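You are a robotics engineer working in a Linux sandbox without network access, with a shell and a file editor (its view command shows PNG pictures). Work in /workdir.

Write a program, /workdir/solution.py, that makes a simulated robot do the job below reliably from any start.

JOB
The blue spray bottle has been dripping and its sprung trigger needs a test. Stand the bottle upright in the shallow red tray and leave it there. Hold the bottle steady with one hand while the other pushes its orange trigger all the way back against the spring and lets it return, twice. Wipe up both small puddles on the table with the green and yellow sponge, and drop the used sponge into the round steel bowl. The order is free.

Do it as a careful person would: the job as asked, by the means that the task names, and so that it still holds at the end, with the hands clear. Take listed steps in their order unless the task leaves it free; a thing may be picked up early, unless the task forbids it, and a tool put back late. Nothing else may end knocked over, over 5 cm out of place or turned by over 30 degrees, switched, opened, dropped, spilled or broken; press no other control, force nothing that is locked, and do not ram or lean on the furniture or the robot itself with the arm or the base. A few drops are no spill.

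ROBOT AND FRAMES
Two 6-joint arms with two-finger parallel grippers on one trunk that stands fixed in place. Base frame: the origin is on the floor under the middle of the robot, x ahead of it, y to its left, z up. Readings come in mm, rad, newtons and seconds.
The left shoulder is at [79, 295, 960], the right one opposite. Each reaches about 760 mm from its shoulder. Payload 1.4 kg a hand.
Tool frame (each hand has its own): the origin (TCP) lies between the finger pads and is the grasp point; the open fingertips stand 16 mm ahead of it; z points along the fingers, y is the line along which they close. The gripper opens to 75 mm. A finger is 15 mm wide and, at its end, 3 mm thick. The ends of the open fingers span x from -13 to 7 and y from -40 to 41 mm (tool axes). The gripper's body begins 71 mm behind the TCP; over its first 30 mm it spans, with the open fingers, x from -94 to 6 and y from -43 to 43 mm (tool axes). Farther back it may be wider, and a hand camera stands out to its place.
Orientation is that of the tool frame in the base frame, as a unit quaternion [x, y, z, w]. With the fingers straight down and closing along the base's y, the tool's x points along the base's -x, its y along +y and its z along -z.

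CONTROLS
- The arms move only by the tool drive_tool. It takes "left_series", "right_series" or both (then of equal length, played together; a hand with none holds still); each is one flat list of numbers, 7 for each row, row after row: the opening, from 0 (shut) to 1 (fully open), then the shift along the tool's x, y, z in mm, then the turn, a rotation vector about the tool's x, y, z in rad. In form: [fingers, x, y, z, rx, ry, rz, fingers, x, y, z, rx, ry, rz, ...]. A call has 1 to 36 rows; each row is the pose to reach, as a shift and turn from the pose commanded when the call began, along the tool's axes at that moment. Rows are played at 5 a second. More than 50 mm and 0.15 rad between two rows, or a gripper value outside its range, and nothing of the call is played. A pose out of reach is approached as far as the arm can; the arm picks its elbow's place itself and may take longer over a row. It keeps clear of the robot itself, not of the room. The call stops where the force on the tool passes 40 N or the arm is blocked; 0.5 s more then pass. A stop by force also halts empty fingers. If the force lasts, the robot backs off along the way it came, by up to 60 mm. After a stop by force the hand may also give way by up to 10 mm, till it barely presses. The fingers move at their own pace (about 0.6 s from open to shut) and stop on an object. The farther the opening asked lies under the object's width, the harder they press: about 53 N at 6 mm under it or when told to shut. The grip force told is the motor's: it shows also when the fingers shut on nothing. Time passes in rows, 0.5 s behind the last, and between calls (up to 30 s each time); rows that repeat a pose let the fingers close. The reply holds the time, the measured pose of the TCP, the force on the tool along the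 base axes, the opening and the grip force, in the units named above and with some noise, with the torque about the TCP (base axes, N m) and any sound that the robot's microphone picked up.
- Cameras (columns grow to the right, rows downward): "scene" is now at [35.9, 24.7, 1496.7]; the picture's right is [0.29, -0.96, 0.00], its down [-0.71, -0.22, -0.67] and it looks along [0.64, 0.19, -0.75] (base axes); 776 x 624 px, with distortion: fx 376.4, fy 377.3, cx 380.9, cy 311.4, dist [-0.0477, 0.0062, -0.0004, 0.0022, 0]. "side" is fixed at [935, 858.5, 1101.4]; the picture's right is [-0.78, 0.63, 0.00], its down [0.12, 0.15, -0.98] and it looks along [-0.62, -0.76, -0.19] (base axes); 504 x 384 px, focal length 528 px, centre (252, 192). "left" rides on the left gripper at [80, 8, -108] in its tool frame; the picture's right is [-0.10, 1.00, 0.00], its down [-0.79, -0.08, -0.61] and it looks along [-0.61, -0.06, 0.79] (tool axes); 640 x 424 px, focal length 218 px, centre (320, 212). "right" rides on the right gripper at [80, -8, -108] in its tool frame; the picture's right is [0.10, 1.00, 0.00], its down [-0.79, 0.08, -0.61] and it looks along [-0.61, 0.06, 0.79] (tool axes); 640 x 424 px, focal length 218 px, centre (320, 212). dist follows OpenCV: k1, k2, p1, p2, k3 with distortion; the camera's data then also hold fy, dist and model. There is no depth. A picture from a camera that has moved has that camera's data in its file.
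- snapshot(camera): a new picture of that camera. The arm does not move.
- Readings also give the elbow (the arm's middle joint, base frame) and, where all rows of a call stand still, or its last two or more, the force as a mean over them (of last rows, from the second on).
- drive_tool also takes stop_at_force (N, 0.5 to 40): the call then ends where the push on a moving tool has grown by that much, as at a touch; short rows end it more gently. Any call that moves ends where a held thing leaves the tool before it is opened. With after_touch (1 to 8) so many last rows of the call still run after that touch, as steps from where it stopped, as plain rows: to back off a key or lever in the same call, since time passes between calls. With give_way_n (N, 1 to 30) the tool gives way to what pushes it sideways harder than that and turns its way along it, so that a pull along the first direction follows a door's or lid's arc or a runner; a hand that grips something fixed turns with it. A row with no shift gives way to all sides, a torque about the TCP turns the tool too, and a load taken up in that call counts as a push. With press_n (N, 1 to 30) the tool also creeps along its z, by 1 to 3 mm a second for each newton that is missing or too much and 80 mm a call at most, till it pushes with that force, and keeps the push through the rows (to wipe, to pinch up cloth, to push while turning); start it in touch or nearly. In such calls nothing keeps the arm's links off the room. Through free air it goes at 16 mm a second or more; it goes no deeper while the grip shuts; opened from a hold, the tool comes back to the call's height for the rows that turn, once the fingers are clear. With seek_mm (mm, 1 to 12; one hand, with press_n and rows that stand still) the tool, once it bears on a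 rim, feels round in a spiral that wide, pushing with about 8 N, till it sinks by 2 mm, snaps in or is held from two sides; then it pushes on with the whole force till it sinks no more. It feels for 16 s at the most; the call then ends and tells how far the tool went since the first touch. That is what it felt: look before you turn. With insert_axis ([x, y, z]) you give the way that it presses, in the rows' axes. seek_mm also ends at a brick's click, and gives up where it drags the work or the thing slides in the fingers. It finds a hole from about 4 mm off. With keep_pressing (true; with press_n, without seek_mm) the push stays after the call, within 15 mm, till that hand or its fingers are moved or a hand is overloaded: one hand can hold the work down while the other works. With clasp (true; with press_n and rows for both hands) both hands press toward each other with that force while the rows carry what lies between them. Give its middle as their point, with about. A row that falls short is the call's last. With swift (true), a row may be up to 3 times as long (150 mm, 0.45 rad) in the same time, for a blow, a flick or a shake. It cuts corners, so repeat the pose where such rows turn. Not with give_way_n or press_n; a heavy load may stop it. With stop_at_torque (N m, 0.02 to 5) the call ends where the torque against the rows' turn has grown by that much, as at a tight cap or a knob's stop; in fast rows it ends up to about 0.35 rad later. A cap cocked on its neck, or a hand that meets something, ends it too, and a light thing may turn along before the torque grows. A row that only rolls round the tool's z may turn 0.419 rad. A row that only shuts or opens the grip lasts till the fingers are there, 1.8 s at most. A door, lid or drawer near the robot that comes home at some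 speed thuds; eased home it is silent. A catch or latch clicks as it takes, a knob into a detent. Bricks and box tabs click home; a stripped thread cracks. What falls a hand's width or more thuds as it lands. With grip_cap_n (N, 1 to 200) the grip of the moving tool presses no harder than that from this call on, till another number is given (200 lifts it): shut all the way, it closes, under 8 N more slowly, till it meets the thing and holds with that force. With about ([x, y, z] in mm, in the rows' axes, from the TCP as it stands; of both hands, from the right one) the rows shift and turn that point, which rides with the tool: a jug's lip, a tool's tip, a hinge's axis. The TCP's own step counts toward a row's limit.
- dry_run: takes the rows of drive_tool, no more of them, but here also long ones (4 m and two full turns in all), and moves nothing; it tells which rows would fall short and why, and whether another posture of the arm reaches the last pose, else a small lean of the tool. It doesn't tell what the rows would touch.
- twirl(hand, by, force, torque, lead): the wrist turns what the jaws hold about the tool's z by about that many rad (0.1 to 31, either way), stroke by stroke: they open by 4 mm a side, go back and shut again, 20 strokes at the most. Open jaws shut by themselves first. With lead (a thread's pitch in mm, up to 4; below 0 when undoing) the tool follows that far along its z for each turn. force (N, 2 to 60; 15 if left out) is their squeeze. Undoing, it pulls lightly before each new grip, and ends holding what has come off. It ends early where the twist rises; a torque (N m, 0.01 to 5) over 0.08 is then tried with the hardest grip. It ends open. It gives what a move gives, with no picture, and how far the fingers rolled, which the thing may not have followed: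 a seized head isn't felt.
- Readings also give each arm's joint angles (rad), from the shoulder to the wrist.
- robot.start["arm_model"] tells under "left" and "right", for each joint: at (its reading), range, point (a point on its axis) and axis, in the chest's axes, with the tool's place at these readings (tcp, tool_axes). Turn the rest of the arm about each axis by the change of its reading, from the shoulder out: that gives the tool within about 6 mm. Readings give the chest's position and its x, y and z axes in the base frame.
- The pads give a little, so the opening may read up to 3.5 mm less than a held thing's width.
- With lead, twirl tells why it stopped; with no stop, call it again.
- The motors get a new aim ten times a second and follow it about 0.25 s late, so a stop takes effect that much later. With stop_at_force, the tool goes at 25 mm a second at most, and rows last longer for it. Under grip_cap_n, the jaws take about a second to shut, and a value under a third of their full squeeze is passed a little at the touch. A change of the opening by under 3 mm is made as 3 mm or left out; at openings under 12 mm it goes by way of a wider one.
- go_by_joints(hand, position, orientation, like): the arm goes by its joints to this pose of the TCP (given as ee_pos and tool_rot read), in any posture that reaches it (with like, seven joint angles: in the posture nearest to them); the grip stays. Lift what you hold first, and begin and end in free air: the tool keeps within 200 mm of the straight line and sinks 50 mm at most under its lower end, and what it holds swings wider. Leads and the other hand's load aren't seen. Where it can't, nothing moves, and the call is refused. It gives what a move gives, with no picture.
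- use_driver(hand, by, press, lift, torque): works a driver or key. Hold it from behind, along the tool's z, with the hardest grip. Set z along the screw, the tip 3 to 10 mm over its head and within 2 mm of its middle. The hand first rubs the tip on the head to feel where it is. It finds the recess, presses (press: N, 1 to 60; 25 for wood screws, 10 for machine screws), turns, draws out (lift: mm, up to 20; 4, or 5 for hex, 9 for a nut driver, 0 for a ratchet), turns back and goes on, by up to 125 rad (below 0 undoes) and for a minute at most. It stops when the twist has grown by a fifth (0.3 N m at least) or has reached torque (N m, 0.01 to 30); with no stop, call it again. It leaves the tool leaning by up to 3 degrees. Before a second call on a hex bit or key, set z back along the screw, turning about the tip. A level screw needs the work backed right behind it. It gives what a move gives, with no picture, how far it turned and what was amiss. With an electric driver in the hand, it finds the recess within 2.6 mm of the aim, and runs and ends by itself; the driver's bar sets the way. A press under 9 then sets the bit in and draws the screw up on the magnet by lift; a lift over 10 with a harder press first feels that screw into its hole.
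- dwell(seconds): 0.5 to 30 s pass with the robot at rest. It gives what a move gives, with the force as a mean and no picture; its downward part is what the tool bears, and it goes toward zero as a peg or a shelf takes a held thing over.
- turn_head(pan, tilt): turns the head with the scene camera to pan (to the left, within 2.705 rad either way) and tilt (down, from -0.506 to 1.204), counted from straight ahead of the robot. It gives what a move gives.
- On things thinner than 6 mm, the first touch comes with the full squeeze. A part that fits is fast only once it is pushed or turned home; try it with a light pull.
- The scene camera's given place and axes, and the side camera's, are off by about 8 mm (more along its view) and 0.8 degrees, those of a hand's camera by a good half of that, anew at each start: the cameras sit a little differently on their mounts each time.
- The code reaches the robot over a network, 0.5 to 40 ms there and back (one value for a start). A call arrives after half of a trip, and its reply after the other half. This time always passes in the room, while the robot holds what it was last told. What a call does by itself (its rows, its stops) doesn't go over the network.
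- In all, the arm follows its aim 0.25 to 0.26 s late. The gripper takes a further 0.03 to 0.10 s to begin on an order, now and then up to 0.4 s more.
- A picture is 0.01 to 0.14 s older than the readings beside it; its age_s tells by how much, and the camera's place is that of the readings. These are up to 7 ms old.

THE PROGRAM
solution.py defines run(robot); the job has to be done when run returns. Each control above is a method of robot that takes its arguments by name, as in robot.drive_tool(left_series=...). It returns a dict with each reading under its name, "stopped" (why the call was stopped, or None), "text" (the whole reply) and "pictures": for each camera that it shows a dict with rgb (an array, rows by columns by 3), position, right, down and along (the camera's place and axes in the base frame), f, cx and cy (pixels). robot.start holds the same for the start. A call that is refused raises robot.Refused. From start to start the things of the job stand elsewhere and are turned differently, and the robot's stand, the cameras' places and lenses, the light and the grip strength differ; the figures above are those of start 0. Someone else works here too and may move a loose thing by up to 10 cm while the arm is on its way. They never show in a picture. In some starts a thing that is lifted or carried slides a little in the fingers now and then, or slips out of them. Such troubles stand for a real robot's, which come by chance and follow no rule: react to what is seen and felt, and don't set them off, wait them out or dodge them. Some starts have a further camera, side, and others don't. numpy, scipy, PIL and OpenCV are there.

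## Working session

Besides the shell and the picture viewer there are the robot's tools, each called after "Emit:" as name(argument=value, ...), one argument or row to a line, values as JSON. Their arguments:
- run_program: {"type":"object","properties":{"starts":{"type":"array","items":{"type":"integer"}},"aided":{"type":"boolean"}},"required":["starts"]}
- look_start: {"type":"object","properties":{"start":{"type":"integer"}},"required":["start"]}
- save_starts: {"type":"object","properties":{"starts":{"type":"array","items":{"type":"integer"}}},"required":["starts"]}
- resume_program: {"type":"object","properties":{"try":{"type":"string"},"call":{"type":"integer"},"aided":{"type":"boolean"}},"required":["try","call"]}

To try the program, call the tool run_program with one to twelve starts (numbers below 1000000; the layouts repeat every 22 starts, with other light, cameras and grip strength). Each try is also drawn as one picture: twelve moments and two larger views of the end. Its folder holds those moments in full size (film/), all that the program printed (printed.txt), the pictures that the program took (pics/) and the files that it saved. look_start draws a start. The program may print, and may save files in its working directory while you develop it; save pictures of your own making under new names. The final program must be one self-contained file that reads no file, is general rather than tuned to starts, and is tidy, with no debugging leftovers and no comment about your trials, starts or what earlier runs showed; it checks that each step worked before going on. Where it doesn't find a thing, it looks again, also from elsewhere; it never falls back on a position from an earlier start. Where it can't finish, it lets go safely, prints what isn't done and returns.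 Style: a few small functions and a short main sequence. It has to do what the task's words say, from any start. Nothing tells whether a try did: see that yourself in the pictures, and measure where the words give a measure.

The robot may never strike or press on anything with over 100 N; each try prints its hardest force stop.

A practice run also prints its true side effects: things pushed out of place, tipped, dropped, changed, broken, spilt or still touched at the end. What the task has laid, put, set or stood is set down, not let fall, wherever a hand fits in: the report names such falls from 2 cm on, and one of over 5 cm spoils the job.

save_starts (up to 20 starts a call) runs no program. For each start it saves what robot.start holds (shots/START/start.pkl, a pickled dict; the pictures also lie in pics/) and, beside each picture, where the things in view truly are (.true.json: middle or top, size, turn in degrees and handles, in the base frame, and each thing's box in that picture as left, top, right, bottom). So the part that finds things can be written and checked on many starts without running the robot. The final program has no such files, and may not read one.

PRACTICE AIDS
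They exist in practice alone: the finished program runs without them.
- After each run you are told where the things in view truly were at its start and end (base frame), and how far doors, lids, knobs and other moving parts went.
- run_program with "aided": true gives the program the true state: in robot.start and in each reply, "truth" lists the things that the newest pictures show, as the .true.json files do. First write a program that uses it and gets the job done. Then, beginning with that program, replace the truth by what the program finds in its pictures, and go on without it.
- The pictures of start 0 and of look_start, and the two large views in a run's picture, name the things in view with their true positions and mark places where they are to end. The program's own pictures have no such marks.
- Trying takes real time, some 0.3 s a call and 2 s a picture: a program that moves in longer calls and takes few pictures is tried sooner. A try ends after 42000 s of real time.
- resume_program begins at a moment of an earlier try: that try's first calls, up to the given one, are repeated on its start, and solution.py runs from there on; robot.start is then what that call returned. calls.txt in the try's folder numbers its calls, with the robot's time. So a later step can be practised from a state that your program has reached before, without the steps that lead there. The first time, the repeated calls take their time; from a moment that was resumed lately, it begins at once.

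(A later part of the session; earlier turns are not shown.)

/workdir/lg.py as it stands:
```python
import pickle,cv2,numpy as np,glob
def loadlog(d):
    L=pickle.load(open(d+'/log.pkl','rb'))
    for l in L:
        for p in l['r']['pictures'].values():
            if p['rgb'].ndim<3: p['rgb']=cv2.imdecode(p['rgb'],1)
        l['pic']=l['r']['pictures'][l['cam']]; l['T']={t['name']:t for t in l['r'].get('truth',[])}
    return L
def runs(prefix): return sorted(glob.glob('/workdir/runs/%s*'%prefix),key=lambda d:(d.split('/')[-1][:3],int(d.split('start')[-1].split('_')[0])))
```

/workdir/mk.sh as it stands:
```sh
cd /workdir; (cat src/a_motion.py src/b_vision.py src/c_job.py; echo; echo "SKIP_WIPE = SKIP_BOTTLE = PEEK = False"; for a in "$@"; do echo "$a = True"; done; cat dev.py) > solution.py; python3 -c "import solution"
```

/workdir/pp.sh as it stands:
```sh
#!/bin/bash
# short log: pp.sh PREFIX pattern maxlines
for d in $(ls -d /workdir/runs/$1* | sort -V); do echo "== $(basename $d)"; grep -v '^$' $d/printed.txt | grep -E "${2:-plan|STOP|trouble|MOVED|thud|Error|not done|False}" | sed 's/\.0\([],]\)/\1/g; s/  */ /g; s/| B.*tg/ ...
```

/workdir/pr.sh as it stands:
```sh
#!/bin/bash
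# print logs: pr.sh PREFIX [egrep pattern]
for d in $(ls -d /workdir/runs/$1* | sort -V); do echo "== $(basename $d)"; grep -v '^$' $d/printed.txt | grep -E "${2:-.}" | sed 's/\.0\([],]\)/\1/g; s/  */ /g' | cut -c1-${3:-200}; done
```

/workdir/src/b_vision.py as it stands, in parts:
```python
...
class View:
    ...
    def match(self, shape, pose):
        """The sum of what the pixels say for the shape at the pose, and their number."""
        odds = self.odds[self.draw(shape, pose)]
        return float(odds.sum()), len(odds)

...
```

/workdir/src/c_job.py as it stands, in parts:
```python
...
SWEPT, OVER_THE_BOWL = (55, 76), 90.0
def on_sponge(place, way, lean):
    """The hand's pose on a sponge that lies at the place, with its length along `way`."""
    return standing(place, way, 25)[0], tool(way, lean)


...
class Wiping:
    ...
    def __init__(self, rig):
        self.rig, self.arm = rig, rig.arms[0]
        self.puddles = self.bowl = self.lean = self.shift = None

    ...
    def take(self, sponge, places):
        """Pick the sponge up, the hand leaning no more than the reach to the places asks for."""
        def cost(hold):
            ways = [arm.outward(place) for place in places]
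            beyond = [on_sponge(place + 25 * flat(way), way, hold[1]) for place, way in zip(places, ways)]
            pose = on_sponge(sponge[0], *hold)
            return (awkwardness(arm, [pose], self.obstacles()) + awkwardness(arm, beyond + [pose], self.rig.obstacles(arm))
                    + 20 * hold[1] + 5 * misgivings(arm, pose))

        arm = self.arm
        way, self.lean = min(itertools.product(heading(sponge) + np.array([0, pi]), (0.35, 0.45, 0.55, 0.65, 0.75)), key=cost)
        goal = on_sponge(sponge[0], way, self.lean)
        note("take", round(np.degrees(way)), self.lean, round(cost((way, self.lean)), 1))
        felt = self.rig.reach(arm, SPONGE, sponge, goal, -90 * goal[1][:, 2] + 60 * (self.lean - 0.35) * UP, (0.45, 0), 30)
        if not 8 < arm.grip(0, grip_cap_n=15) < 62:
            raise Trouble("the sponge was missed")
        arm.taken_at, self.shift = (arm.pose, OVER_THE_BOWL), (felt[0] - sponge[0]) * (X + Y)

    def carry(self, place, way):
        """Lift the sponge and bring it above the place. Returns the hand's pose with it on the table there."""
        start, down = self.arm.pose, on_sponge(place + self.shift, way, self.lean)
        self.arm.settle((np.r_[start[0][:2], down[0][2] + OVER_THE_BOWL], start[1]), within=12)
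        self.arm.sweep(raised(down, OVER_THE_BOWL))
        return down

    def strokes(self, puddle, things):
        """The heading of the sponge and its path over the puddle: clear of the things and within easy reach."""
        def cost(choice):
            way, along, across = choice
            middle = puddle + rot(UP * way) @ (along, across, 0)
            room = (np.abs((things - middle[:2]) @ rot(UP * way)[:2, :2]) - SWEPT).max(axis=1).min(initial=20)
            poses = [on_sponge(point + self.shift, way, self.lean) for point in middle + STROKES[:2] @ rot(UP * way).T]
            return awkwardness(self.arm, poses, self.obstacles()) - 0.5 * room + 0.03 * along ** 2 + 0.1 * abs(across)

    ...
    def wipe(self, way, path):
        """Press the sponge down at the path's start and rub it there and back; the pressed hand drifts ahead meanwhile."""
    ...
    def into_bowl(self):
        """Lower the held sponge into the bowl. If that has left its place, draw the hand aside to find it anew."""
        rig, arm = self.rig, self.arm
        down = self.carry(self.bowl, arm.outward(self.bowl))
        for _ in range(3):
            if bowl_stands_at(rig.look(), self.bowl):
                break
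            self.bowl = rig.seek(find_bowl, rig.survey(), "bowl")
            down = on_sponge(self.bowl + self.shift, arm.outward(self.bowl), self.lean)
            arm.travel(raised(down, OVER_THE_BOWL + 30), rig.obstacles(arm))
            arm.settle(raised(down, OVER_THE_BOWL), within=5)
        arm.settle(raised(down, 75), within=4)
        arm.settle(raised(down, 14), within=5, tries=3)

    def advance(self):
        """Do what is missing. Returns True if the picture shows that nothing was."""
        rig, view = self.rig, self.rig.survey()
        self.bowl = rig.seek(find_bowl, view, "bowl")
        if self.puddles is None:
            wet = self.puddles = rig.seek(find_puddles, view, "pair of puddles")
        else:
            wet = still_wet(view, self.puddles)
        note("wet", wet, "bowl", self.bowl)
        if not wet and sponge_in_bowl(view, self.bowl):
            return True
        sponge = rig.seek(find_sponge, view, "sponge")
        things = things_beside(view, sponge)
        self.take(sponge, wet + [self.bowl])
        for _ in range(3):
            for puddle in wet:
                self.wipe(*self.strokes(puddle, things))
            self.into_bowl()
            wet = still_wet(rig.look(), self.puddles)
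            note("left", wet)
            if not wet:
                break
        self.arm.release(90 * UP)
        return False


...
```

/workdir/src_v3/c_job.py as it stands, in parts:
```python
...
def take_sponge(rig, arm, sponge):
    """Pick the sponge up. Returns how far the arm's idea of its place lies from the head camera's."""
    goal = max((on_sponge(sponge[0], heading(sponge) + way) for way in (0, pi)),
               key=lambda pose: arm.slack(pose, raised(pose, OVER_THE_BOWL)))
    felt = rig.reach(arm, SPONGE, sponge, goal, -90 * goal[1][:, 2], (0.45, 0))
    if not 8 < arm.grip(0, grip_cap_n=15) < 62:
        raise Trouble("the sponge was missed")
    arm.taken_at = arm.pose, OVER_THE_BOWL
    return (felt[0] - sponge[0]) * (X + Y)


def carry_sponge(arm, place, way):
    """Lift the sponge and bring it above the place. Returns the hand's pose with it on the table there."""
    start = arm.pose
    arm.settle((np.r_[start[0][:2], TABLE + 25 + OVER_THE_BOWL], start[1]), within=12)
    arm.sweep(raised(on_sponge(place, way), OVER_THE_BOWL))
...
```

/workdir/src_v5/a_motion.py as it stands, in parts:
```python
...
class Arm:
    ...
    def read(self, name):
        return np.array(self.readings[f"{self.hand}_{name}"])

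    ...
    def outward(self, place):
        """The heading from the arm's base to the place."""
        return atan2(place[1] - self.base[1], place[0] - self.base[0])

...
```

Emit:
run_program(
  starts=[2012,2013,2014,2015,2016,2017,2018,2019,2020,2021,2022,2023],
)

```text
start 2012: the program ran to its end; ended at 325 s after 272 calls; force stops 0; side effects: none; picture: runs/033_start2012/film.png
truly, at the start (base frame, mm): spray bottle middle [461.0, -340.0, 872.0], turned 1.0 degrees; red scrap tray middle [417.0, -115.0, 771.0], turned -149.0 degrees; glass cleaner bottle trigger middle [431.0, -341.0, 940.0], turned to -0.0 degrees (shut 0.0, open 20.0); sponge middle [393.0, 173.0, 776.0]; rinse bowl middle [408.0, 343.0, 791.0], turned 98.0 degrees; spoilt leaf middle [408.0, -100.0, 765.0], turned -141.0 degrees; spoilt leaf middle [427.0, -131.0, 765.0], turned 44.0 degrees; marker cap middle [675.0, -96.0, 780.0], turned -169.0 degrees; marker pen middle [666.0, -44.0, 779.0], turned -169.0 degrees
truly, at the end (base frame, mm): spray bottle middle [428.0, -111.0, 877.0], turned 32.0 degrees; red scrap tray middle [419.0, -114.0, 771.0], turned -149.0 degrees; glass cleaner bottle trigger middle [402.0, -127.0, 945.0], turned to -0.0 degrees (shut 0.0, open 20.0); sponge middle [400.0, 327.0, 781.0]; rinse bowl middle [396.0, 332.0, 791.0], turned 98.0 degrees; steel dish middle [450.0, -550.0, 771.0], turned -90.0 degrees; pierced flasher leaf middle [451.0, -550.0, 765.0], turned -88.0 degrees; spoilt leaf middle [429.0, -130.0, 764.0], turned 44.0 degrees
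truly, parts that move: glass cleaner bottle trigger turns from 0 (shut) to 20 (open) degrees: -0 at the start, -0 to 20 on the way, -0 at the end

start 2013: the program ran to its end; ended at 172 s after 143 calls; force stops 0; side effects: none; picture: runs/033_start2013/film.png
truly, at the start (base frame, mm): spray bottle middle [434.0, -348.0, 872.0], turned -13.0 degrees; red scrap tray middle [391.0, -81.0, 771.0], turned 85.0 degrees; glass cleaner bottle trigger middle [404.0, -341.0, 940.0], turned to -0.0 degrees (shut 0.0, open 20.0); sponge middle [445.0, 199.0, 776.0]; rinse bowl middle [459.0, 372.0, 791.0], turned -92.0 degrees; steel dish middle [450.0, -550.0, 771.0], turned -90.0 degrees; pierced flasher leaf middle [451.0, -550.0, 765.0], turned -88.0 degrees; spoilt leaf middle [372.0, -80.0, 765.0], turned -82.0 degrees; spoilt leaf middle [408.0, -82.0, 765.0], turned 93.0 degrees
truly, at the end (base frame, mm): spray bottle middle [393.0, -85.0, 877.0], turned 83.0 degrees; red scrap tray middle [391.0, -81.0, 771.0], turned 85.0 degrees; glass cleaner bottle trigger middle [390.0, -116.0, 945.0], turned to -0.0 degrees (shut 0.0, open 20.0); sponge middle [461.0, 374.0, 780.0]; rinse bowl middle [459.0, 372.0, 791.0], turned -92.0 degrees; steel dish middle [450.0, -550.0, 771.0], turned -90.0 degrees; pierced flasher leaf middle [451.0, -550.0, 765.0], turned -88.0 degrees
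truly, parts that move: glass cleaner bottle trigger turns from 0 (shut) to 20 (open) degrees: -0 at the start, -0 to 20 on the way, -0 at the end

start 2014: the program ran to its end; ended at 166 s after 144 calls; force stops 0; side effects: none; picture: runs/033_start2014/film.png
truly, at the start (base frame, mm): spray bottle middle [470.0, -283.0, 872.0], turned 97.0 degrees; red scrap tray middle [529.0, -93.0, 771.0], turned 76.0 degrees; glass cleaner bottle trigger middle [474.0, -313.0, 940.0], turned to -0.0 degrees (shut 0.0, open 20.0); sponge middle [373.0, 183.0, 776.0]; rinse bowl middle [469.0, 407.0, 791.0], turned 91.0 degrees; steel dish middle [450.0, -550.0, 771.0], turned -90.0 degrees; pierced flasher leaf middle [451.0, -550.0, 765.0], turned -88.0 degrees; spoilt leaf middle [511.0, -89.0, 765.0], turned -91.0 degrees
truly, at the end (base frame, mm): spray bottle middle [546.0, -82.0, 877.0], turned -106.0 degrees; red scrap tray middle [530.0, -92.0, 771.0], turned 76.0 degrees; glass cleaner bottle trigger middle [555.0, -52.0, 945.0], turned to -0.0 degrees (shut 0.0, open 20.0); sponge middle [466.0, 403.0, 781.0]; rinse bowl middle [469.0, 407.0, 791.0], turned 91.0 degrees; steel dish middle [450.0, -550.0, 771.0], turned -90.0 degrees; pierced flasher leaf middle [451.0, -550.0, 765.0], turned -88.0 degrees
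truly, parts that move: glass cleaner bottle trigger turns from 0 (shut) to 20 (open) degrees: -0 at the start, -0 to 20 on the way, -0 at the end; left tackle box latch turns from 0 (shut) to 80 (open) degrees: -0 at the start, -0 to -0 on the way, -0 at the end

start 2015: the program ran to its end; ended at 233 s after 203 calls; force stops 0; side effects: none; picture: runs/033_start2015/film.png
truly, at the start (base frame, mm): spray bottle middle [452.0, -385.0, 872.0], turned -31.0 degrees; red scrap tray middle [497.0, -189.0, 771.0], turned -58.0 degrees; glass cleaner bottle trigger middle [425.0, -369.0, 940.0], turned to -0.0 degrees (shut 0.0, open 20.0); sponge middle [373.0, 118.0, 776.0]; rinse bowl middle [427.0, 381.0, 791.0], turned 8.0 degrees; spoilt leaf middle [482.0, -198.0, 765.0], turned -50.0 degrees; spoilt leaf middle [513.0, -179.0, 765.0], turned 136.0 degrees; marker pen middle [666.0, -94.0, 779.0], turned -169.0 degrees; marker cap middle [675.0, -146.0, 780.0], turned -169.0 degrees
truly, at the end (base frame, mm): spray bottle middle [496.0, -188.0, 877.0], turned -59.0 degrees; red scrap tray middle [497.0, -189.0, 771.0], turned -58.0 degrees; glass cleaner bottle trigger middle [480.0, -162.0, 945.0], turned to -0.0 degrees (shut 0.0, open 20.0); sponge middle [425.0, 374.0, 781.0]; rinse bowl middle [427.0, 381.0, 791.0], turned 8.0 degrees; steel dish middle [450.0, -600.0, 771.0], turned -90.0 degrees; pierced flasher leaf middle [451.0, -600.0, 765.0], turned -88.0 degrees; spoilt leaf middle [482.0, -198.0, 764.0], turned -50.0 degrees
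truly, parts that move: glass cleaner bottle trigger turns from 0 (shut) to 20 (open) degrees: -0 at the start, -0 to 20 on the way, -0 at the end

start 2016: the program ran to its end; ended at 181 s after 152 calls; force stops 0; side effects: none; picture: runs/033_start2016/film.png
truly, at the start (base frame, mm): spray bottle middle [470.0, -279.0, 872.0], turned 2.0 degrees; red scrap tray middle [572.0, -72.0, 771.0], turned -94.0 degrees; glass cleaner bottle trigger middle [439.0, -280.0, 940.0], turned to -0.0 degrees (shut 0.0, open 20.0); sponge middle [420.0, 203.0, 776.0]; rinse bowl middle [460.0, 445.0, 791.0], turned 8.0 degrees; steel dish middle [500.0, -550.0, 771.0], turned -90.0 degrees; pierced flasher leaf middle [501.0, -550.0, 765.0], turned -88.0 degrees; spoilt leaf middle [555.0, -71.0, 765.0], turned -85.0 degrees; spoilt leaf middle [591.0, -73.0, 765.0], turned 100.0 degrees
truly, at the end (base frame, mm): spray bottle middle [575.0, -76.0, 877.0], turned 77.0 degrees; red scrap tray middle [572.0, -72.0, 771.0], turned -94.0 degrees; glass cleaner bottle trigger middle [568.0, -106.0, 945.0], turned to -0.0 degrees (shut 0.0, open 20.0); sponge middle [464.0, 444.0, 780.0]; rinse bowl middle [460.0, 445.0, 791.0], turned 8.0 degrees; steel dish middle [500.0, -550.0, 771.0], turned -90.0 degrees; pierced flasher leaf middle [501.0, -550.0, 765.0], turned -88.0 degrees
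truly, parts that move: glass cleaner bottle trigger turns from 0 (shut) to 20 (open) degrees: -0 at the start, -0 to 20 on the way, -0 at the end

start 2017: the program ran to its end; ended at 166 s after 139 calls; force stops 0; side effects: none; picture: runs/033_start2017/film.png
truly, at the start (base frame, mm): spray bottle middle [403.0, -262.0, 872.0], turned 37.0 degrees; red scrap tray middle [438.0, -123.0, 771.0], turned 48.0 degrees; glass cleaner bottle trigger middle [379.0, -280.0, 940.0], turned to -0.0 degrees (shut 0.0, open 20.0); sponge middle [428.0, 154.0, 776.0]; rinse bowl middle [489.0, 387.0, 791.0], turned 76.0 degrees; steel dish middle [450.0, -550.0, 771.0], turned -90.0 degrees; pierced flasher leaf middle [451.0, -550.0, 765.0], turned -88.0 degrees; spoilt leaf middle [424.0, -111.0, 765.0], turned -119.0 degrees; spoilt leaf middle [451.0, -135.0, 765.0], turned 56.0 degrees
truly, at the end (base frame, mm): spray bottle middle [435.0, -127.0, 877.0], turned 56.0 degrees; red scrap tray middle [438.0, -123.0, 771.0], turned 48.0 degrees; glass cleaner bottle trigger middle [418.0, -152.0, 945.0], turned to -0.0 degrees (shut 0.0, open 20.0); sponge middle [483.0, 376.0, 783.0]; rinse bowl middle [489.0, 387.0, 791.0], turned 76.0 degrees; steel dish middle [450.0, -550.0, 771.0], turned -90.0 degrees; pierced flasher leaf middle [451.0, -550.0, 765.0], turned -88.0 degrees
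truly, parts that move: glass cleaner bottle trigger turns from 0 (shut) to 20 (open) degrees: -0 at the start, -0 to 20 on the way, -0 at the end; left tackle box latch turns from 0 (shut) to 80 (open) degrees: -0 at the start, -0 to -0 on the way, -0 at the end

start 2018: the program ran to its end; ended at 166 s after 144 calls; force stops 0; side effects: none; picture: runs/033_start2018/film.png
truly, at the start (base frame, mm): spray bottle middle [473.0, -350.0, 872.0], turned 23.0 degrees; red scrap tray middle [415.0, -42.0, 771.0], turned -105.0 degrees; glass cleaner bottle trigger middle [445.0, -363.0, 940.0], turned to -0.0 degrees (shut 0.0, open 20.0); sponge middle [415.0, 197.0, 776.0]; rinse bowl middle [466.0, 429.0, 791.0], turned -57.0 degrees; spoilt leaf middle [398.0, -38.0, 765.0], turned -97.0 degrees; spoilt leaf middle [433.0, -47.0, 765.0], turned 88.0 degrees
truly, at the end (base frame, mm): spray bottle middle [418.0, -38.0, 877.0], turned 76.0 degrees; red scrap tray middle [415.0, -42.0, 771.0], turned -105.0 degrees; glass cleaner bottle trigger middle [410.0, -68.0, 945.0], turned to -0.0 degrees (shut 0.0, open 20.0); sponge middle [468.0, 429.0, 780.0]; rinse bowl middle [466.0, 429.0, 791.0], turned -57.0 degrees; steel dish middle [450.0, -500.0, 771.0], turned -90.0 degrees; pierced flasher leaf middle [451.0, -500.0, 765.0], turned -88.0 degrees
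truly, parts that move: glass cleaner bottle trigger turns from 0 (shut) to 20 (open) degrees: -0 at the start, -0 to 20 on the way, -0 at the end; left tackle box latch turns from 0 (shut) to 80 (open) degrees: -0 at the start, -0 to -0 on the way, -0 at the end

start 2019: the program ran to its end; ended at 167 s after 143 calls; force stops 0; side effects: none; picture: runs/033_start2019/film.png
truly, at the start (base frame, mm): spray bottle middle [537.0, -362.0, 872.0], turned 28.0 degrees; red scrap tray middle [463.0, -90.0, 771.0], turned -139.0 degrees; glass cleaner bottle trigger middle [510.0, -377.0, 940.0], turned to -0.0 degrees (shut 0.0, open 20.0); sponge middle [420.0, 218.0, 776.0]; rinse bowl middle [461.0, 433.0, 791.0], turned -114.0 degrees; steel dish middle [500.0, -550.0, 771.0], turned -90.0 degrees; pierced flasher leaf middle [501.0, -550.0, 765.0], turned -88.0 degrees; spoilt leaf middle [452.0, -77.0, 765.0], turned -131.0 degrees; spoilt leaf middle [475.0, -104.0, 765.0], turned 54.0 degrees
truly, at the end (base frame, mm): spray bottle middle [470.0, -86.0, 877.0], turned 46.0 degrees; red scrap tray middle [464.0, -89.0, 771.0], turned -139.0 degrees; glass cleaner bottle trigger middle [448.0, -108.0, 945.0], turned to -0.0 degrees (shut 0.0, open 20.0); sponge middle [463.0, 433.0, 780.0]; rinse bowl middle [461.0, 433.0, 791.0], turned -114.0 degrees; steel dish middle [500.0, -550.0, 771.0], turned -90.0 degrees; pierced flasher leaf middle [501.0, -550.0, 765.0], turned -88.0 degrees
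truly, parts that move: glass cleaner bottle trigger turns from 0 (shut) to 20 (open) degrees: -0 at the start, -0 to 20 on the way, -0 at the end

start 2020: the program ran to its end; ended at 230 s after 203 calls; force stops 0; side effects: none; picture: runs/033_start2020/film.png
truly, at the start (base frame, mm): spray bottle middle [407.0, -364.0, 872.0], turned -103.0 degrees; red scrap tray middle [460.0, -197.0, 771.0], turned 108.0 degrees; glass cleaner bottle trigger middle [413.0, -334.0, 940.0], turned to -0.0 degrees (shut 0.0, open 20.0); sponge middle [317.0, 162.0, 776.0]; rinse bowl middle [435.0, 378.0, 791.0], turned -118.0 degrees; spoilt leaf middle [442.0, -203.0, 765.0], turned -59.0 degrees; spoilt leaf middle [476.0, -192.0, 765.0], turned 116.0 degrees; marker cap middle [625.0, -96.0, 780.0], turned -169.0 degrees; marker pen middle [616.0, -44.0, 779.0], turned -169.0 degrees
truly, at the end (base frame, mm): spray bottle middle [468.0, -202.0, 877.0], turned -74.0 degrees; red scrap tray middle [460.0, -197.0, 771.0], turned 108.0 degrees; glass cleaner bottle trigger middle [460.0, -173.0, 945.0], turned to -0.0 degrees (shut 0.0, open 20.0); sponge middle [441.0, 377.0, 781.0]; rinse bowl middle [435.0, 378.0, 791.0], turned -118.0 degrees; steel dish middle [400.0, -550.0, 771.0], turned -90.0 degrees; pierced flasher leaf middle [401.0, -550.0, 765.0], turned -88.0 degrees; spoilt leaf middle [442.0, -203.0, 764.0], turned -59.0 degrees; spoilt leaf middle [476.0, -192.0, 764.0], turned 116.0 degrees
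truly, parts that move: glass cleaner bottle trigger turns from 0 (shut) to 20 (open) degrees: -0 at the start, -0 to 20 on the way, -0 at the end; left tackle box latch turns from 0 (shut) to 80 (open) degrees: -0 at the start, -0 to -0 on the way, -0 at the end

start 2021: the program ran to its end; ended at 174 s after 148 calls; force stops 0; side effects: none; picture: runs/033_start2021/film.png
truly, at the start (base frame, mm): spray bottle middle [464.0, -419.0, 872.0], turned 60.0 degrees; red scrap tray middle [547.0, -185.0, 771.0], turned -149.0 degrees; glass cleaner bottle trigger middle [448.0, -446.0, 940.0], turned to -0.0 degrees (shut 0.0, open 20.0); sponge middle [473.0, 81.0, 776.0]; rinse bowl middle [521.0, 329.0, 791.0], turned 88.0 degrees; spoilt leaf middle [538.0, -170.0, 765.0], turned -141.0 degrees; steel dish middle [550.0, -650.0, 771.0], turned -90.0 degrees; pierced flasher leaf middle [551.0, -650.0, 765.0], turned -88.0 degrees
truly, at the end (base frame, mm): spray bottle middle [550.0, -183.0, 877.0], turned 31.0 degrees; red scrap tray middle [549.0, -185.0, 771.0], turned -149.0 degrees; glass cleaner bottle trigger middle [524.0, -199.0, 945.0], turned to -0.0 degrees (shut 0.0, open 20.0); sponge middle [523.0, 339.0, 781.0]; rinse bowl middle [521.0, 329.0, 791.0], turned 88.0 degrees
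truly, parts that move: glass cleaner bottle trigger turns from 0 (shut) to 20 (open) degrees: -0 at the start, -0 to 20 on the way, -0 at the end

start 2022: the program ran to its end; ended at 165 s after 145 calls; force stops 0; side effects: none; picture: runs/033_start2022/film.png
truly, at the start (base frame, mm): spray bottle middle [513.0, -359.0, 872.0], turned 0.0 degrees; red scrap tray middle [488.0, -134.0, 771.0], turned -160.0 degrees; glass cleaner bottle trigger middle [483.0, -359.0, 940.0], turned to -0.0 degrees (shut 0.0, open 20.0); sponge middle [444.0, 143.0, 776.0]; rinse bowl middle [423.0, 363.0, 791.0], turned -28.0 degrees; steel dish middle [450.0, -600.0, 771.0], turned -90.0 degrees; pierced flasher leaf middle [451.0, -600.0, 765.0], turned -88.0 degrees; spoilt leaf middle [482.0, -118.0, 765.0], turned -152.0 degrees; spoilt leaf middle [495.0, -152.0, 765.0], turned 33.0 degrees
truly, at the end (base frame, mm): spray bottle middle [495.0, -135.0, 877.0], turned 21.0 degrees; red scrap tray middle [489.0, -133.0, 771.0], turned -160.0 degrees; glass cleaner bottle trigger middle [466.0, -145.0, 945.0], turned to -0.0 degrees (shut 0.0, open 20.0); sponge middle [425.0, 362.0, 780.0]; rinse bowl middle [423.0, 363.0, 791.0], turned -28.0 degrees; steel dish middle [450.0, -600.0, 771.0], turned -90.0 degrees; pierced flasher leaf middle [451.0, -600.0, 765.0], turned -88.0 degrees
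truly, parts that move: glass cleaner bottle trigger turns from 0 (shut) to 20 (open) degrees: -0 at the start, -0 to 20 on the way, -0 at the end

start 2023: the program ran to its end; ended at 216 s after 176 calls; force stops 0; side effects: none; picture: runs/033_start2023/film.png
truly, at the start (base frame, mm): spray bottle middle [482.0, -333.0, 872.0], turned -86.0 degrees; red scrap tray middle [506.0, -119.0, 771.0], turned 14.0 degrees; glass cleaner bottle trigger middle [480.0, -302.0, 940.0], turned to -0.0 degrees (shut 0.0, open 20.0); sponge middle [375.0, 177.0, 776.0]; rinse bowl middle [477.0, 359.0, 791.0], turned 106.0 degrees; steel dish middle [450.0, -550.0, 771.0], turned -90.0 degrees; pierced flasher leaf middle [451.0, -550.0, 765.0], turned -88.0 degrees; spoilt leaf middle [501.0, -101.0, 765.0], turned -152.0 degrees; spoilt leaf middle [510.0, -136.0, 765.0], turned 22.0 degrees
truly, at the end (base frame, mm): spray bottle middle [510.0, -117.0, 877.0], turned 18.0 degrees; red scrap tray middle [507.0, -119.0, 771.0], turned 14.0 degrees; glass cleaner bottle trigger middle [481.0, -127.0, 945.0], turned to -0.0 degrees (shut 0.0, open 20.0); sponge middle [471.0, 340.0, 784.0]; rinse bowl middle [475.0, 358.0, 791.0], turned 105.0 degrees; steel dish middle [450.0, -550.0, 771.0], turned -90.0 degrees; pierced flasher leaf middle [451.0, -550.0, 765.0], turned -88.0 degrees
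truly, parts that move: glass cleaner bottle trigger turns from 0 (shut) to 20 (open) degrees: -0 at the start, -0 to 20 on the way, -0 at the end
```

```bash
cd /workdir && ./pp.sh 033 'STOP|trouble|MOVED|thud|Error|not done|False' 6 | grep -B1 -v '^=='; ./pp.sh 033 'pinch.*True' 10 | grep -c True; ./pr.sh 033_start2012 'wet|take|reach|wiped|strokes|left|trouble' | head -50 | cut -c1-130;  ./pr.sh 033_start2023 'wet|take|reach|wiped|strokes|left|trouble' | head -20 | cut -c1-130
```

```text
== 033_start2012
trouble: the thing is no longer where it was seen
trouble: the sponge was missed
--
== 033_start2015
 STOP 74 stopped in row 1 (right hand): the held thing left the tool; the commanded pose is now the measured one
trouble: stopped in row 1 (right hand): the held thing left the tool; the commanded pose is now the measured one
--
== 033_start2023
trouble: the thing is no longer where it was seen
24
== 033_start2012
c7 p4 t7 wet [array([463.3, 54.6, 760. ]), array([565.8, 188.4, 760. ])] bowl [422. 354. 760.]
c7 p4 t7 take 6 0.45 9.8
c9 p5 t11 reach left [ -9.2 -24.4 10.6] [-4.7 -1.1 2.8] 0.72
c13 p6 t14 reach left [-3.6 3.2 -2. ] [-0.7 -0.1 0.6] 0.63
c22 p6 t22 reached [ 0.3 -1. 1.1]
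c23 p6 t26 strokes -76 0 0 0.0
c33 p6 t42 wiped [18.9 50.4 28.5] [10.2 -4.9 1.8]
c33 p6 t42 strokes 18 0 0 0.0
c44 p6 t61 wiped [14.8 30.7 21.7] [ 5.4 -2.6 2.5]
c56 p8 t73 left [array([556.8, 208.5, 760. ])]
c56 p8 t73 strokes 20 0 -22 2.4
c66 p8 t89 wiped [15.1 28.1 21.5] [ 4.8 -3.1 1.8]
c78 p10 t101 left [array([556.7, 207.7, 760. ])]
c78 p10 t101 strokes 19 0 -22 2.2
c88 p10 t118 wiped [15.3 26.2 21.6] [ 5. -3. 1.7]
c100 p12 t130 left [array([555.9, 207.1, 760. ])]
c105 p13 t136 wet [array([557.3, 207.5, 760. ])] bowl [422. 358. 760.]
c105 p13 t136 take -6 0.35 110.7
c107 p14 t140 reach left [-13.4 -11.6 34. ] [ -3.1 -8. -15.8] 0.42
trouble: the thing is no longer where it was seen
c112 p15 t146 wet [array([557. , 207.3, 760. ])] bowl [422. 358. 760.]
c112 p15 t146 take -8 0.65 114.8
c114 p16 t150 reach left [ -8.7 -15.2 21.3] [ -1.1 -12.7 -14.4] 0.4
c117 p17 t152 reach left [ 15.4 -10.8 21.7] [1.7 2.1 0.9] 0.19
trouble: the thing is no longer where it was seen
c122 p18 t158 wet [array([557. , 208.3, 760. ])] bowl [422. 358. 760.]
c122 p18 t158 take -5 0.35 116.2
c124 p19 t163 reach left [ 11.7 -28.3 22. ] [-0.3 -2.6 12.9] 0.52
c128 p20 t166 reach left [-43.9 -4.4 12.9] [ 1.6 -5.7 -2.5] 0.57
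c136 p20 t173 reached [0.2 0.9 0.4]
trouble: the sponge was missed
c142 p21 t184 wet [array([556.7, 208.2, 760. ])] bowl [412. 344. 760.]
c142 p21 t184 take 7 0.35 116.9
c144 p22 t188 reach left [ -6.1 -15.9 17.7] [0. 1.7 5.8] 0.92
c148 p23 t191 reach left [-4.4 -0.8 -1.5] [ 1. -0.1 0.6] 0.93
c156 p23 t198 reached [1.1 0.4 0.2]
c157 p23 t202 strokes 20 0 -22 2.2
c167 p23 t219 wiped [14.8 16. 30.4] [ 2.5 -3.1 0.8]
c180 p25 t231 left []
c185 p26 t237 wet [] bowl [410. 348. 760.]
c188 p28 t242 reach right [ 0.2 4.1 -1.1] [-0.4 -2.8 -1.3] 0.61
c192 p29 t245 reach right [-4.9 0.2 2.7] [-0.1 -0.3 0.5] 0.62
c196 p29 t248 reached [0.2 0.6 1.9]
c231 p41 t280 reach left [-34.3 0.7 31.8] [-6.4 -1.7 -2. ] 0.67
c236 p42 t284 reach left [ 2.4 -0.7 0.3] [-0.6 -0.2 0.2] 0.74
c241 p43 t288 reach left [-0.2 0.9 -2.7] [-0. 0.3 0.3] 0.75
c245 p43 t292 reached [-0.1 -0.5 1.6]
c251 p44 t299 reach left [-25.1 0.7 33.4] [-4.2 -1.7 -3.5] 0.72
c255 p45 t302 reach left [-0.7 -0.2 -1.1] [-1.5 -0.2 -0.2] 0.72
== 033_start2023
c7 p4 t6 wet [array([527.5, 186.7, 760. ]), array([431.9, 62.7, 760. ])] bowl [456. 358. 760.]
c7 p4 t6 take 48 0.35 7.0
c9 p5 t12 reach left [ 15.8 -19.7 6.7] [-1.2 -1.8 1.7] 0.71
c12 p6 t14 reach left [-1.8 1.4 -1.9] [-0. -0.7 -0.1] 0.6
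c18 p6 t20 reached [-0.8 -0.6 -0. ]
c19 p6 t24 strokes 16 0 -22 3.2
c28 p6 t39 wiped [14.8 18.1 23.5] [ 2.3 -2.2 0.9]
c28 p6 t39 strokes 12 0 0 0.0
c37 p6 t55 wiped [11.1 23.3 22.7] [ 5. -2.4 0.2]
c49 p8 t68 left [array([520. , 203.3, 760. ])]
c49 p8 t68 strokes -12 0 -22 17.6
c59 p8 t84 wiped [15.9 17.6 25. ] [ 2.9 -3.9 1.4]
c70 p10 t95 left []
c75 p11 t101 wet [] bowl [456. 358. 760.]
c78 p13 t110 reach right [ 22.9 -31.5 3.2] [-0.1 -3.9 -7.6] 0.7
trouble: the thing is no longer where it was seen
c85 p15 t122 reach right [ 22.3 -34.7 1.1] [ 0.2 -3.2 -8.5] 0.69
c88 p16 t125 reach right [ 3.6 -2.1 0. ] [ 0.2 -0. -1.3] 0.68
c95 p16 t131 reached [-0.7 -0.1 1.2]
```

```bash
cd /workdir && cat > t51.py <<'E'
import re,sys,numpy as np
from lg import runs
np.set_printoptions(precision=0,suppress=True,linewidth=200)
def arrs(l): return [np.array([float(x) for x in re.split(r'[ ,]+',a.strip())]) for a in re.findall(r'array\(\[([^\]]*)\]',l)]
for r in sum([runs(a) for a in sys.argv[1:]],[]):
    L=[l for l in open(r+'/printed.txt').read().splitlines() if re.match(r'c\d+ p\d+ t\d+ (wet|strokes|wiped|left|take)',l)]
    wet=None;o=[];S=[]
    for l in L:
        if ' wet ' in l: wet=arrs(l); k=0; S=[]
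        if ' take ' in l: o.append('L'+l.split()[5])
        if ' strokes ' in l: w,a,c=[float(x) for x in l.split()[4:7]]; S.append((wet[k],w,a,c)); k+=1
        if ' wiped ' in l: v=np.array(re.search(r'\[([^\]]*)\]',l)[1].split(),float); o.append('(%d,%d,%d|%d,%d)'%(w,a,c,v[0],v[1]))
        if ' left ' in l:
            wet=arrs(l); k=0
            for p in wet:
                q,w,a,c=min(S,key=lambda s:np.linalg.norm(s[0]-p)); u=np.radians(w); o.append('REST'+str(np.array([[np.cos(u),np.sin(u)],[-np.sin(u),np.cos(u)]])@(p-q)[:2]))
            S=[]
    print(r[-9:],' '.join(o))
E
python3 t51.py 032 033 029 028 | cut -c1-200; cat crop.py sheet.py
```

```text
start2002 L0.55 (-69,0,0|18,51) (-7,0,0|19,18)
start2003 L0.35 (-91,-10,0|10,55) (3,0,-22|25,15)
start2004 L0.35 (-60,0,0|20,35) (-12,0,0|14,20)
start2005 L0.35 (-87,0,0|9,47) (-8,0,0|16,20)
start2006 L0.35 (-9,0,0|13,20) (-88,-10,0|13,51)
start2007 L0.35 (-13,0,-22|18,18) (-92,-10,0|13,53)
start2008 L0.35 (-6,0,0|20,16) (-101,0,0|11,60)
start2009 L0.55 (-4,0,-22|21,15) (-80,-10,-22|17,56)
start2010 L0.35 (-93,-10,0|11,56) (-14,0,0|13,23)
start2011 L0.35 (-92,-10,0|11,51) (2,0,0|19,30)
start2012 L0.45 L0.75 L0.45 L0.75 L0.45 L0.75 L0.45 L0.75 L0.45 L0.75 L0.45 L0.75 L0.45 L0.75 L0.45 L0.75
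start2012 L0.45 (-76,0,0|18,50) (18,0,0|14,30) REST[-2. 22.] (20,0,-22|15,28) REST[-0. -1.] (19,0,-22|15,26) REST[-1. -0.] L0.35 L0.65 L0.35 L0.35 (20,0,-22|14,16)
start2013 L0.35 (-32,0,22|17,19) (2,0,-22|20,18)
start2014 L0.35 (-14,0,0|16,21) (-63,0,0|20,34)
start2015 L0.45 (-53,0,0|26,32) (-20,0,0|18,20)
start2016 L0.65 (-11,0,0|20,18) (-58,-10,0|29,40)
start2017 L0.35 (0,0,-22|16,18) (-79,0,0|21,45)
start2018 L0.35 (-8,0,-22|17,21) (-86,-10,0|14,54)
start2019 L0.55 (-13,0,0|18,18) (-90,-10,-22|14,50)
start2020 L0.35 (-15,0,-22|16,18) (-35,0,0|19,16)
start2021 L0.75 (-5,0,0|28,17) (-65,-10,0|23,37)
start2022 L0.35 (-21,0,0|15,23) (-69,-10,0|22,43)
start2023 L0.35 (16,0,-22|14,18) (12,0,0|11,23) REST[-3. 18.] (-12,0,-22|15,17)
_start201 L0.35 L0.35 (-89,0,0|10,48) (6,0,0|21,20)
_start210 L0.45 L0.45 (-63,0,0|24,38) (-14,0,0|16,22)
start1003 L0.35 L0.45 (-68,0,0|24,40) (-5,0,0|22,21)
start1013 L0.35 L0.35 (-92,-10,0|11,51) (-28,0,0|19,40)
start1014 L0.35 L0.35 (-64,0,0|17,44) (-15,0,0|15,24)
start1018 L0.35 L0.35 (-101,0,0|11,54) (-6,0,-22|21,18)
start1020 L0.35 L0.35 (-91,-10,0|11,50) (-12,0,0|15,19)
start1032 L0.45 L0.45 (-68,-10,0|20,48) (-19,0,0|16,23)
start1003 L0.35 L0.45 (7,0,0|13,32) (-5,0,0|24,20)
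start1008 L0.35 L0.35 (-35,0,0|14,15) (31,0,0|13,30)
start1009 L0.75 L0.75 (-5,0,22|26,7) (-4,-10,-22|30,15)
start1012 L0.45 L0.45 (-70,0,0|18,43) (-7,0,0|19,22)
start1013 L0.35 L0.35 (-92,-10,0|12,47) (-28,0,0|20,35)
start1017 L0.35 L0.35 (-92,-10,0|11,48) (1,0,-22|20,21)
start1023 L0.35 L0.35 (-93,-10,0|11,47) (-29,0,0|19,34)
start1026 L0.55 L0.55 (-60,-10,0|26,38) (17,0,0|22,23)
import sys,cv2,numpy as np
from lg import loadlog
from sheet import sheet
# usage: crop.py x0 y0 x1 y1 cols run:idx ...
x0,y0,x1,y1,cols=map(int,sys.argv[1:6]); ims=[]; cache={}
for a in sys.argv[6:]:
    r,ii=a.split(':'); L=cache.setdefault(r,None) or loadlog('runs/'+r); cache[r]=L
    for i in ii.split(','):
        l=L[int(i)]; im=l['pic']['rgb'][y0:y1,x0:x1,::-1]
        im=np.uint8(255*(im/255.)**0.6)
        ims.append((im,f"{r} {i} {l['cam']}"))
w=1600//cols
sheet(ims,cols,'v/b.png',w,int(w*(y1-y0)/(x1-x0)))
import pickle,cv2,numpy as np,sys
def sheet(ims,cols,out,w=640,h=424):
    o=[]
    for im,tag in ims:
        k=min(w/im.shape[1],h/im.shape[0]); im=cv2.resize(im,None,fx=k,fy=k,interpolation=cv2.INTER_AREA if k<1 else cv2.INTER_CUBIC)
        c=np.zeros((h,w,3),np.uint8); c[:im.shape[0],:im.shape[1]]=im[:h,:w]; cv2.putText(c,tag,(5,18),0,0.6,(0,255,255),2); o.append(c)
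    while len(o)%cols: o.append(o[0]*0)
    cv2.imwrite(out,np.vstack([np.hstack(o[i:i+cols]) for i in range(0,len(o),cols)]))
if __name__=='__main__':
    from lg import loadlog; L=loadlog(sys.argv[1])
    idx=[int(x) for x in sys.argv[2:]] or range(len(L))
    print([(i,l['cam'],l['tag']) for i,l in enumerate(L)])
    sheet([(L[i]['r']['pictures'][L[i]['cam']]['rgb'][:,:,::-1],f"{i} {L[i]['cam']} {L[i]['tag']}") for i in idx],3,'/workdir/v/b.png')
```

```bash
cd /workdir && python3 - <<'E'
p='src/c_job.py'; s=open(p).read()
def rep(a,b):
    global s
    assert s.count(a)==1,(a,s.count(a)); s=s.replace(a,b)
rep("self.puddles = self.bowl = self.lean = self.shift = None","self.puddles = self.bowl = self.lean = self.shift = self.tilt = None")
rep("""        arm.taken_at, self.shift = (arm.pose, OVER_THE_BOWL), (felt[0] - sponge[0]) * (X + Y)
""","""        arm.taken_at = arm.pose, OVER_THE_BOWL
        self.shift, self.tilt = (felt[0] - sponge[0]) * (X + Y), felt[1] @ sponge[1].T

    def laid(self, place, way):
        \"\"\"The hand's pose with the held sponge flat on the table at the place, as far off as the arm was in taking it.\"\"\"
        position, turn = on_sponge(place, way, self.lean)
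        return position + self.shift, self.tilt @ turn
""")
rep("start, down = self.arm.pose, on_sponge(place + self.shift, way, self.lean)","start, down = self.arm.pose, self.laid(place, way)")
rep("poses = [on_sponge(point + self.shift, way, self.lean) for point in","poses = [self.laid(point, way) for point in")
rep("down = on_sponge(self.bowl + self.shift, arm.outward(self.bowl), self.lean)","down = self.laid(self.bowl, arm.outward(self.bowl))")
rep("0.03 * along ** 2 + 0.1 * abs(across)","0.03 * along ** 2 + 0.25 * abs(across)")
rep("""        for _ in range(3):
            for puddle in wet:
                self.wipe(*self.strokes(puddle, things))
""","""        for farther in (0, 0.6, 1.2, 0):
            for spot in wet:
                short = min((spot - puddle for puddle in self.puddles), key=np.linalg.norm)
                self.wipe(*self.strokes(spot + farther * short, things))
""")
rep("""        \"\"\"Do what is missing. Returns True if the picture shows that nothing was.\"\"\"
""","""        \"\"\"Do what is missing. Returns True if the picture shows that nothing was.

        A rest of a puddle lies where the strokes fell short, so the next ones aim farther that way.
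        \"\"\"
""")
open(p,'w').write(s)
E
bash mk.sh SKIP_BOTTLE; ./pr.sh 033_start2015 'plan|held|carry|STOP|trouble|down|foot' | head -24 | cut -c1-150
```

```text
== 033_start2015
c54 p10 t73 plan right hold 9 twist 0 to [436. 100. 930.] 180 spot inf None 1.08 343
c69 p13 t89 held [2. 0.5 1.2] [ 0.1 1.4 -0.1]
 STOP 74 stopped in row 1 (right hand): the held thing left the tool; the commanded pose is now the measured one
trouble: stopped in row 1 (right hand): the held thing left the tool; the commanded pose is now the measured one
c79 p14 t100 plan right hold 7 twist 0 to [496. -20. 930.] -160 spot inf then 1.16 325
c90 p17 t112 held [2. 0.1 0.8] [ 0.1 -0.3 -0.2]
c96 p18 t116 carry [-0.4 0.1 0.1] [-0. 0.1 -0.2] 45
c97 p19 t116 carry [-0.4 0.1 0.2] [ 0. 0.2 -0.3] 45
c99 p20 t119 carry [-0.4 -0.5 -0.1] [-0.1 0.1 -0.2] 46
c101 p21 t121 carry [-0. -0. -0.] [ 0. 0.1 -0.2] 53
c103 p22 t122 carry [-0.7 -0.4 -0. ] [-0.1 -0.5 -0. ] 47
c105 p23 t124 carry [-0.5 -0.4 -0.1] [-0. -0.7 -0.1] 44
c107 p24 t126 carry [-0.6 0. -0.5] [-0. -0.8 -0.2] 47
c109 p25 t128 carry [-0.5 0.1 -0. ] [-0. -0.4 -0.4] 49
c118 p26 t135 down [47. 27.2 17.9 9.9 5. 4.4 3.9 3.6] [ 0.4 -1. 3.6]
c159 p33 t186 plan left hold 9 twist 0 to [ 500. -189.7 934. ] 121 tray 0.0 None 0.0 253
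c174 p36 t204 held [ 1.9 -0.5 2.6] [-0. 1.1 0. ]
c179 p37 t208 carry [ 0.1 0.4 -3.1] [ 0. 0.4 -0.2] 42
c180 p38 t208 carry [ 0.2 0.4 -3.2] [ 0.1 0.4 -0.2] 41
c183 p39 t211 carry [ 0.1 0.3 -2.9] [ 0. 1.1 -0.3] 40
c185 p40 t213 carry [ 0. 0.6 -3.3] [ 0. 0.9 -0. ] 48
c188 p41 t215 carry [-0.1 0.4 -3. ] [-0. 1. -0.4] 49
c191 p43 t217 foot 2.4 [ -2.7 1.1 -50.8] [-1. -0.5 -2.6]
```

Emit:
run_program(
  starts=[2012,2023,2013,2021,2009,2003],
)

```text
start 2012: the program ran to its end; ended at 76 s after 57 calls; force stops 0; side effects: none; picture: runs/034_start2012/film.png
truly, at the start (base frame, mm): spray bottle middle [461.0, -340.0, 872.0], turned 1.0 degrees; red scrap tray middle [417.0, -115.0, 771.0], turned -149.0 degrees; glass cleaner bottle trigger middle [431.0, -341.0, 940.0], turned to -0.0 degrees (shut 0.0, open 20.0); sponge middle [393.0, 173.0, 776.0]; rinse bowl middle [408.0, 343.0, 791.0], turned 98.0 degrees; spoilt leaf middle [408.0, -100.0, 765.0], turned -141.0 degrees; spoilt leaf middle [427.0, -131.0, 765.0], turned 44.0 degrees; marker cap middle [675.0, -96.0, 780.0], turned -169.0 degrees; marker pen middle [666.0, -44.0, 779.0], turned -169.0 degrees
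truly, at the end (base frame, mm): spray bottle middle [461.0, -340.0, 872.0], turned 1.0 degrees; red scrap tray middle [417.0, -115.0, 771.0], turned -149.0 degrees; glass cleaner bottle trigger middle [431.0, -341.0, 940.0], turned to -0.0 degrees (shut 0.0, open 20.0); sponge middle [412.0, 331.0, 782.0]; rinse bowl middle [408.0, 343.0, 791.0], turned 98.0 degrees; steel dish middle [450.0, -550.0, 771.0], turned -90.0 degrees; pierced flasher leaf middle [451.0, -550.0, 765.0], turned -88.0 degrees; spoilt leaf middle [427.0, -131.0, 765.0], turned 44.0 degrees; spoilt leaf middle [408.0, -100.0, 765.0], turned -141.0 degrees
truly, parts that move: glass cleaner bottle trigger turns from 0 (shut) to 20 (open) degrees: -0 at the start, -0 to -0 on the way, -0 at the end

start 2023: the program ran to its end; ended at 101 s after 76 calls; force stops 0; side effects: none; picture: runs/034_start2023/film.png
truly, at the start (base frame, mm): spray bottle middle [482.0, -333.0, 872.0], turned -86.0 degrees; red scrap tray middle [506.0, -119.0, 771.0], turned 14.0 degrees; glass cleaner bottle trigger middle [480.0, -302.0, 940.0], turned to -0.0 degrees (shut 0.0, open 20.0); sponge middle [375.0, 177.0, 776.0]; rinse bowl middle [477.0, 359.0, 791.0], turned 106.0 degrees; steel dish middle [450.0, -550.0, 771.0], turned -90.0 degrees; pierced flasher leaf middle [451.0, -550.0, 765.0], turned -88.0 degrees; spoilt leaf middle [501.0, -101.0, 765.0], turned -152.0 degrees; spoilt leaf middle [510.0, -136.0, 765.0], turned 22.0 degrees
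truly, at the end (base frame, mm): spray bottle middle [482.0, -333.0, 872.0], turned -86.0 degrees; red scrap tray middle [506.0, -119.0, 771.0], turned 14.0 degrees; glass cleaner bottle trigger middle [480.0, -302.0, 940.0], turned to -0.0 degrees (shut 0.0, open 20.0); sponge middle [472.0, 339.0, 784.0]; rinse bowl middle [475.0, 357.0, 791.0], turned 105.0 degrees; steel dish middle [450.0, -550.0, 771.0], turned -90.0 degrees; pierced flasher leaf middle [451.0, -550.0, 765.0], turned -88.0 degrees
truly, parts that move: glass cleaner bottle trigger turns from 0 (shut) to 20 (open) degrees: -0 at the start, -0 to -0 on the way, -0 at the end

start 2013: the program ran to its end; ended at 70 s after 52 calls; force stops 0; side effects: none; picture: runs/034_start2013/film.png
truly, at the start (base frame, mm): spray bottle middle [434.0, -348.0, 872.0], turned -13.0 degrees; red scrap tray middle [391.0, -81.0, 771.0], turned 85.0 degrees; glass cleaner bottle trigger middle [404.0, -341.0, 940.0], turned to -0.0 degrees (shut 0.0, open 20.0); sponge middle [445.0, 199.0, 776.0]; rinse bowl middle [459.0, 372.0, 791.0], turned -92.0 degrees; steel dish middle [450.0, -550.0, 771.0], turned -90.0 degrees; pierced flasher leaf middle [451.0, -550.0, 765.0], turned -88.0 degrees; spoilt leaf middle [372.0, -80.0, 765.0], turned -82.0 degrees; spoilt leaf middle [408.0, -82.0, 765.0], turned 93.0 degrees
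truly, at the end (base frame, mm): spray bottle middle [434.0, -348.0, 872.0], turned -13.0 degrees; red scrap tray middle [391.0, -81.0, 771.0], turned 85.0 degrees; glass cleaner bottle trigger middle [404.0, -341.0, 940.0], turned to -0.0 degrees (shut 0.0, open 20.0); sponge middle [461.0, 373.0, 780.0]; rinse bowl middle [459.0, 372.0, 791.0], turned -92.0 degrees; steel dish middle [450.0, -550.0, 771.0], turned -90.0 degrees; pierced flasher leaf middle [451.0, -550.0, 765.0], turned -88.0 degrees
truly, parts that move: glass cleaner bottle trigger turns from 0 (shut) to 20 (open) degrees: -0 at the start, -0 to -0 on the way, -0 at the end

start 2021: the program ran to its end; ended at 83 s after 64 calls; force stops 0; side effects: none; picture: runs/034_start2021/film.png
truly, at the start (base frame, mm): spray bottle middle [464.0, -419.0, 872.0], turned 60.0 degrees; red scrap tray middle [547.0, -185.0, 771.0], turned -149.0 degrees; glass cleaner bottle trigger middle [448.0, -446.0, 940.0], turned to -0.0 degrees (shut 0.0, open 20.0); sponge middle [473.0, 81.0, 776.0]; rinse bowl middle [521.0, 329.0, 791.0], turned 88.0 degrees; spoilt leaf middle [538.0, -170.0, 765.0], turned -141.0 degrees; steel dish middle [550.0, -650.0, 771.0], turned -90.0 degrees; pierced flasher leaf middle [551.0, -650.0, 765.0], turned -88.0 degrees
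truly, at the end (base frame, mm): spray bottle middle [464.0, -419.0, 872.0], turned 60.0 degrees; red scrap tray middle [547.0, -185.0, 771.0], turned -149.0 degrees; glass cleaner bottle trigger middle [448.0, -446.0, 940.0], turned to -0.0 degrees (shut 0.0, open 20.0); sponge middle [525.0, 337.0, 781.0]; rinse bowl middle [521.0, 329.0, 791.0], turned 88.0 degrees
truly, parts that move: glass cleaner bottle trigger turns from 0 (shut) to 20 (open) degrees: -0 at the start, -0 to -0 on the way, -0 at the end

start 2009: the program ran to its end; ended at 76 s after 56 calls; force stops 0; side effects: none; picture: runs/034_start2009/film.png
truly, at the start (base frame, mm): spray bottle middle [452.0, -404.0, 872.0], turned 90.0 degrees; red scrap tray middle [496.0, -139.0, 771.0], turned 99.0 degrees; glass cleaner bottle trigger middle [452.0, -434.0, 940.0], turned to -0.0 degrees (shut 0.0, open 20.0); sponge middle [455.0, 145.0, 776.0]; rinse bowl middle [479.0, 317.0, 791.0], turned -157.0 degrees; steel dish middle [500.0, -600.0, 771.0], turned -90.0 degrees; pierced flasher leaf middle [501.0, -600.0, 765.0], turned -88.0 degrees; spoilt leaf middle [478.0, -142.0, 765.0], turned -68.0 degrees; spoilt leaf middle [513.0, -136.0, 765.0], turned 107.0 degrees
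truly, at the end (base frame, mm): spray bottle middle [452.0, -404.0, 872.0], turned 90.0 degrees; red scrap tray middle [496.0, -139.0, 771.0], turned 99.0 degrees; glass cleaner bottle trigger middle [452.0, -434.0, 940.0], turned to -0.0 degrees (shut 0.0, open 20.0); sponge middle [474.0, 319.0, 781.0]; rinse bowl middle [479.0, 317.0, 791.0], turned -157.0 degrees; steel dish middle [500.0, -600.0, 771.0], turned -90.0 degrees; pierced flasher leaf middle [501.0, -600.0, 765.0], turned -88.0 degrees
truly, parts that move: glass cleaner bottle trigger turns from 0 (shut) to 20 (open) degrees: -0 at the start, -0 to -0 on the way, -0 at the end

start 2003: the program ran to its end; ended at 74 s after 56 calls; force stops 0; side effects: none; picture: runs/034_start2003/film.png
truly, at the start (base frame, mm): spray bottle middle [453.0, -205.0, 872.0], turned -164.0 degrees; red scrap tray middle [473.0, -83.0, 771.0], turned 156.0 degrees; glass cleaner bottle trigger middle [483.0, -196.0, 940.0], turned to -0.0 degrees (shut 0.0, open 20.0); sponge middle [405.0, 180.0, 776.0]; rinse bowl middle [435.0, 344.0, 791.0], turned 175.0 degrees; steel dish middle [450.0, -550.0, 771.0], turned -90.0 degrees; pierced flasher leaf middle [451.0, -550.0, 765.0], turned -88.0 degrees; spoilt leaf middle [480.0, -67.0, 765.0], turned 164.0 degrees; spoilt leaf middle [466.0, -100.0, 765.0], turned -11.0 degrees
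truly, at the end (base frame, mm): spray bottle middle [453.0, -205.0, 872.0], turned -164.0 degrees; red scrap tray middle [473.0, -83.0, 771.0], turned 156.0 degrees; glass cleaner bottle trigger middle [483.0, -196.0, 940.0], turned to -0.0 degrees (shut 0.0, open 20.0); sponge middle [442.0, 348.0, 782.0]; rinse bowl middle [435.0, 344.0, 791.0], turned 175.0 degrees; steel dish middle [450.0, -550.0, 771.0], turned -90.0 degrees; pierced flasher leaf middle [451.0, -550.0, 765.0], turned -88.0 degrees
truly, parts that move: glass cleaner bottle trigger turns from 0 (shut) to 20 (open) degrees: -0 at the start, -0 to -0 on the way, -0 at the end
```

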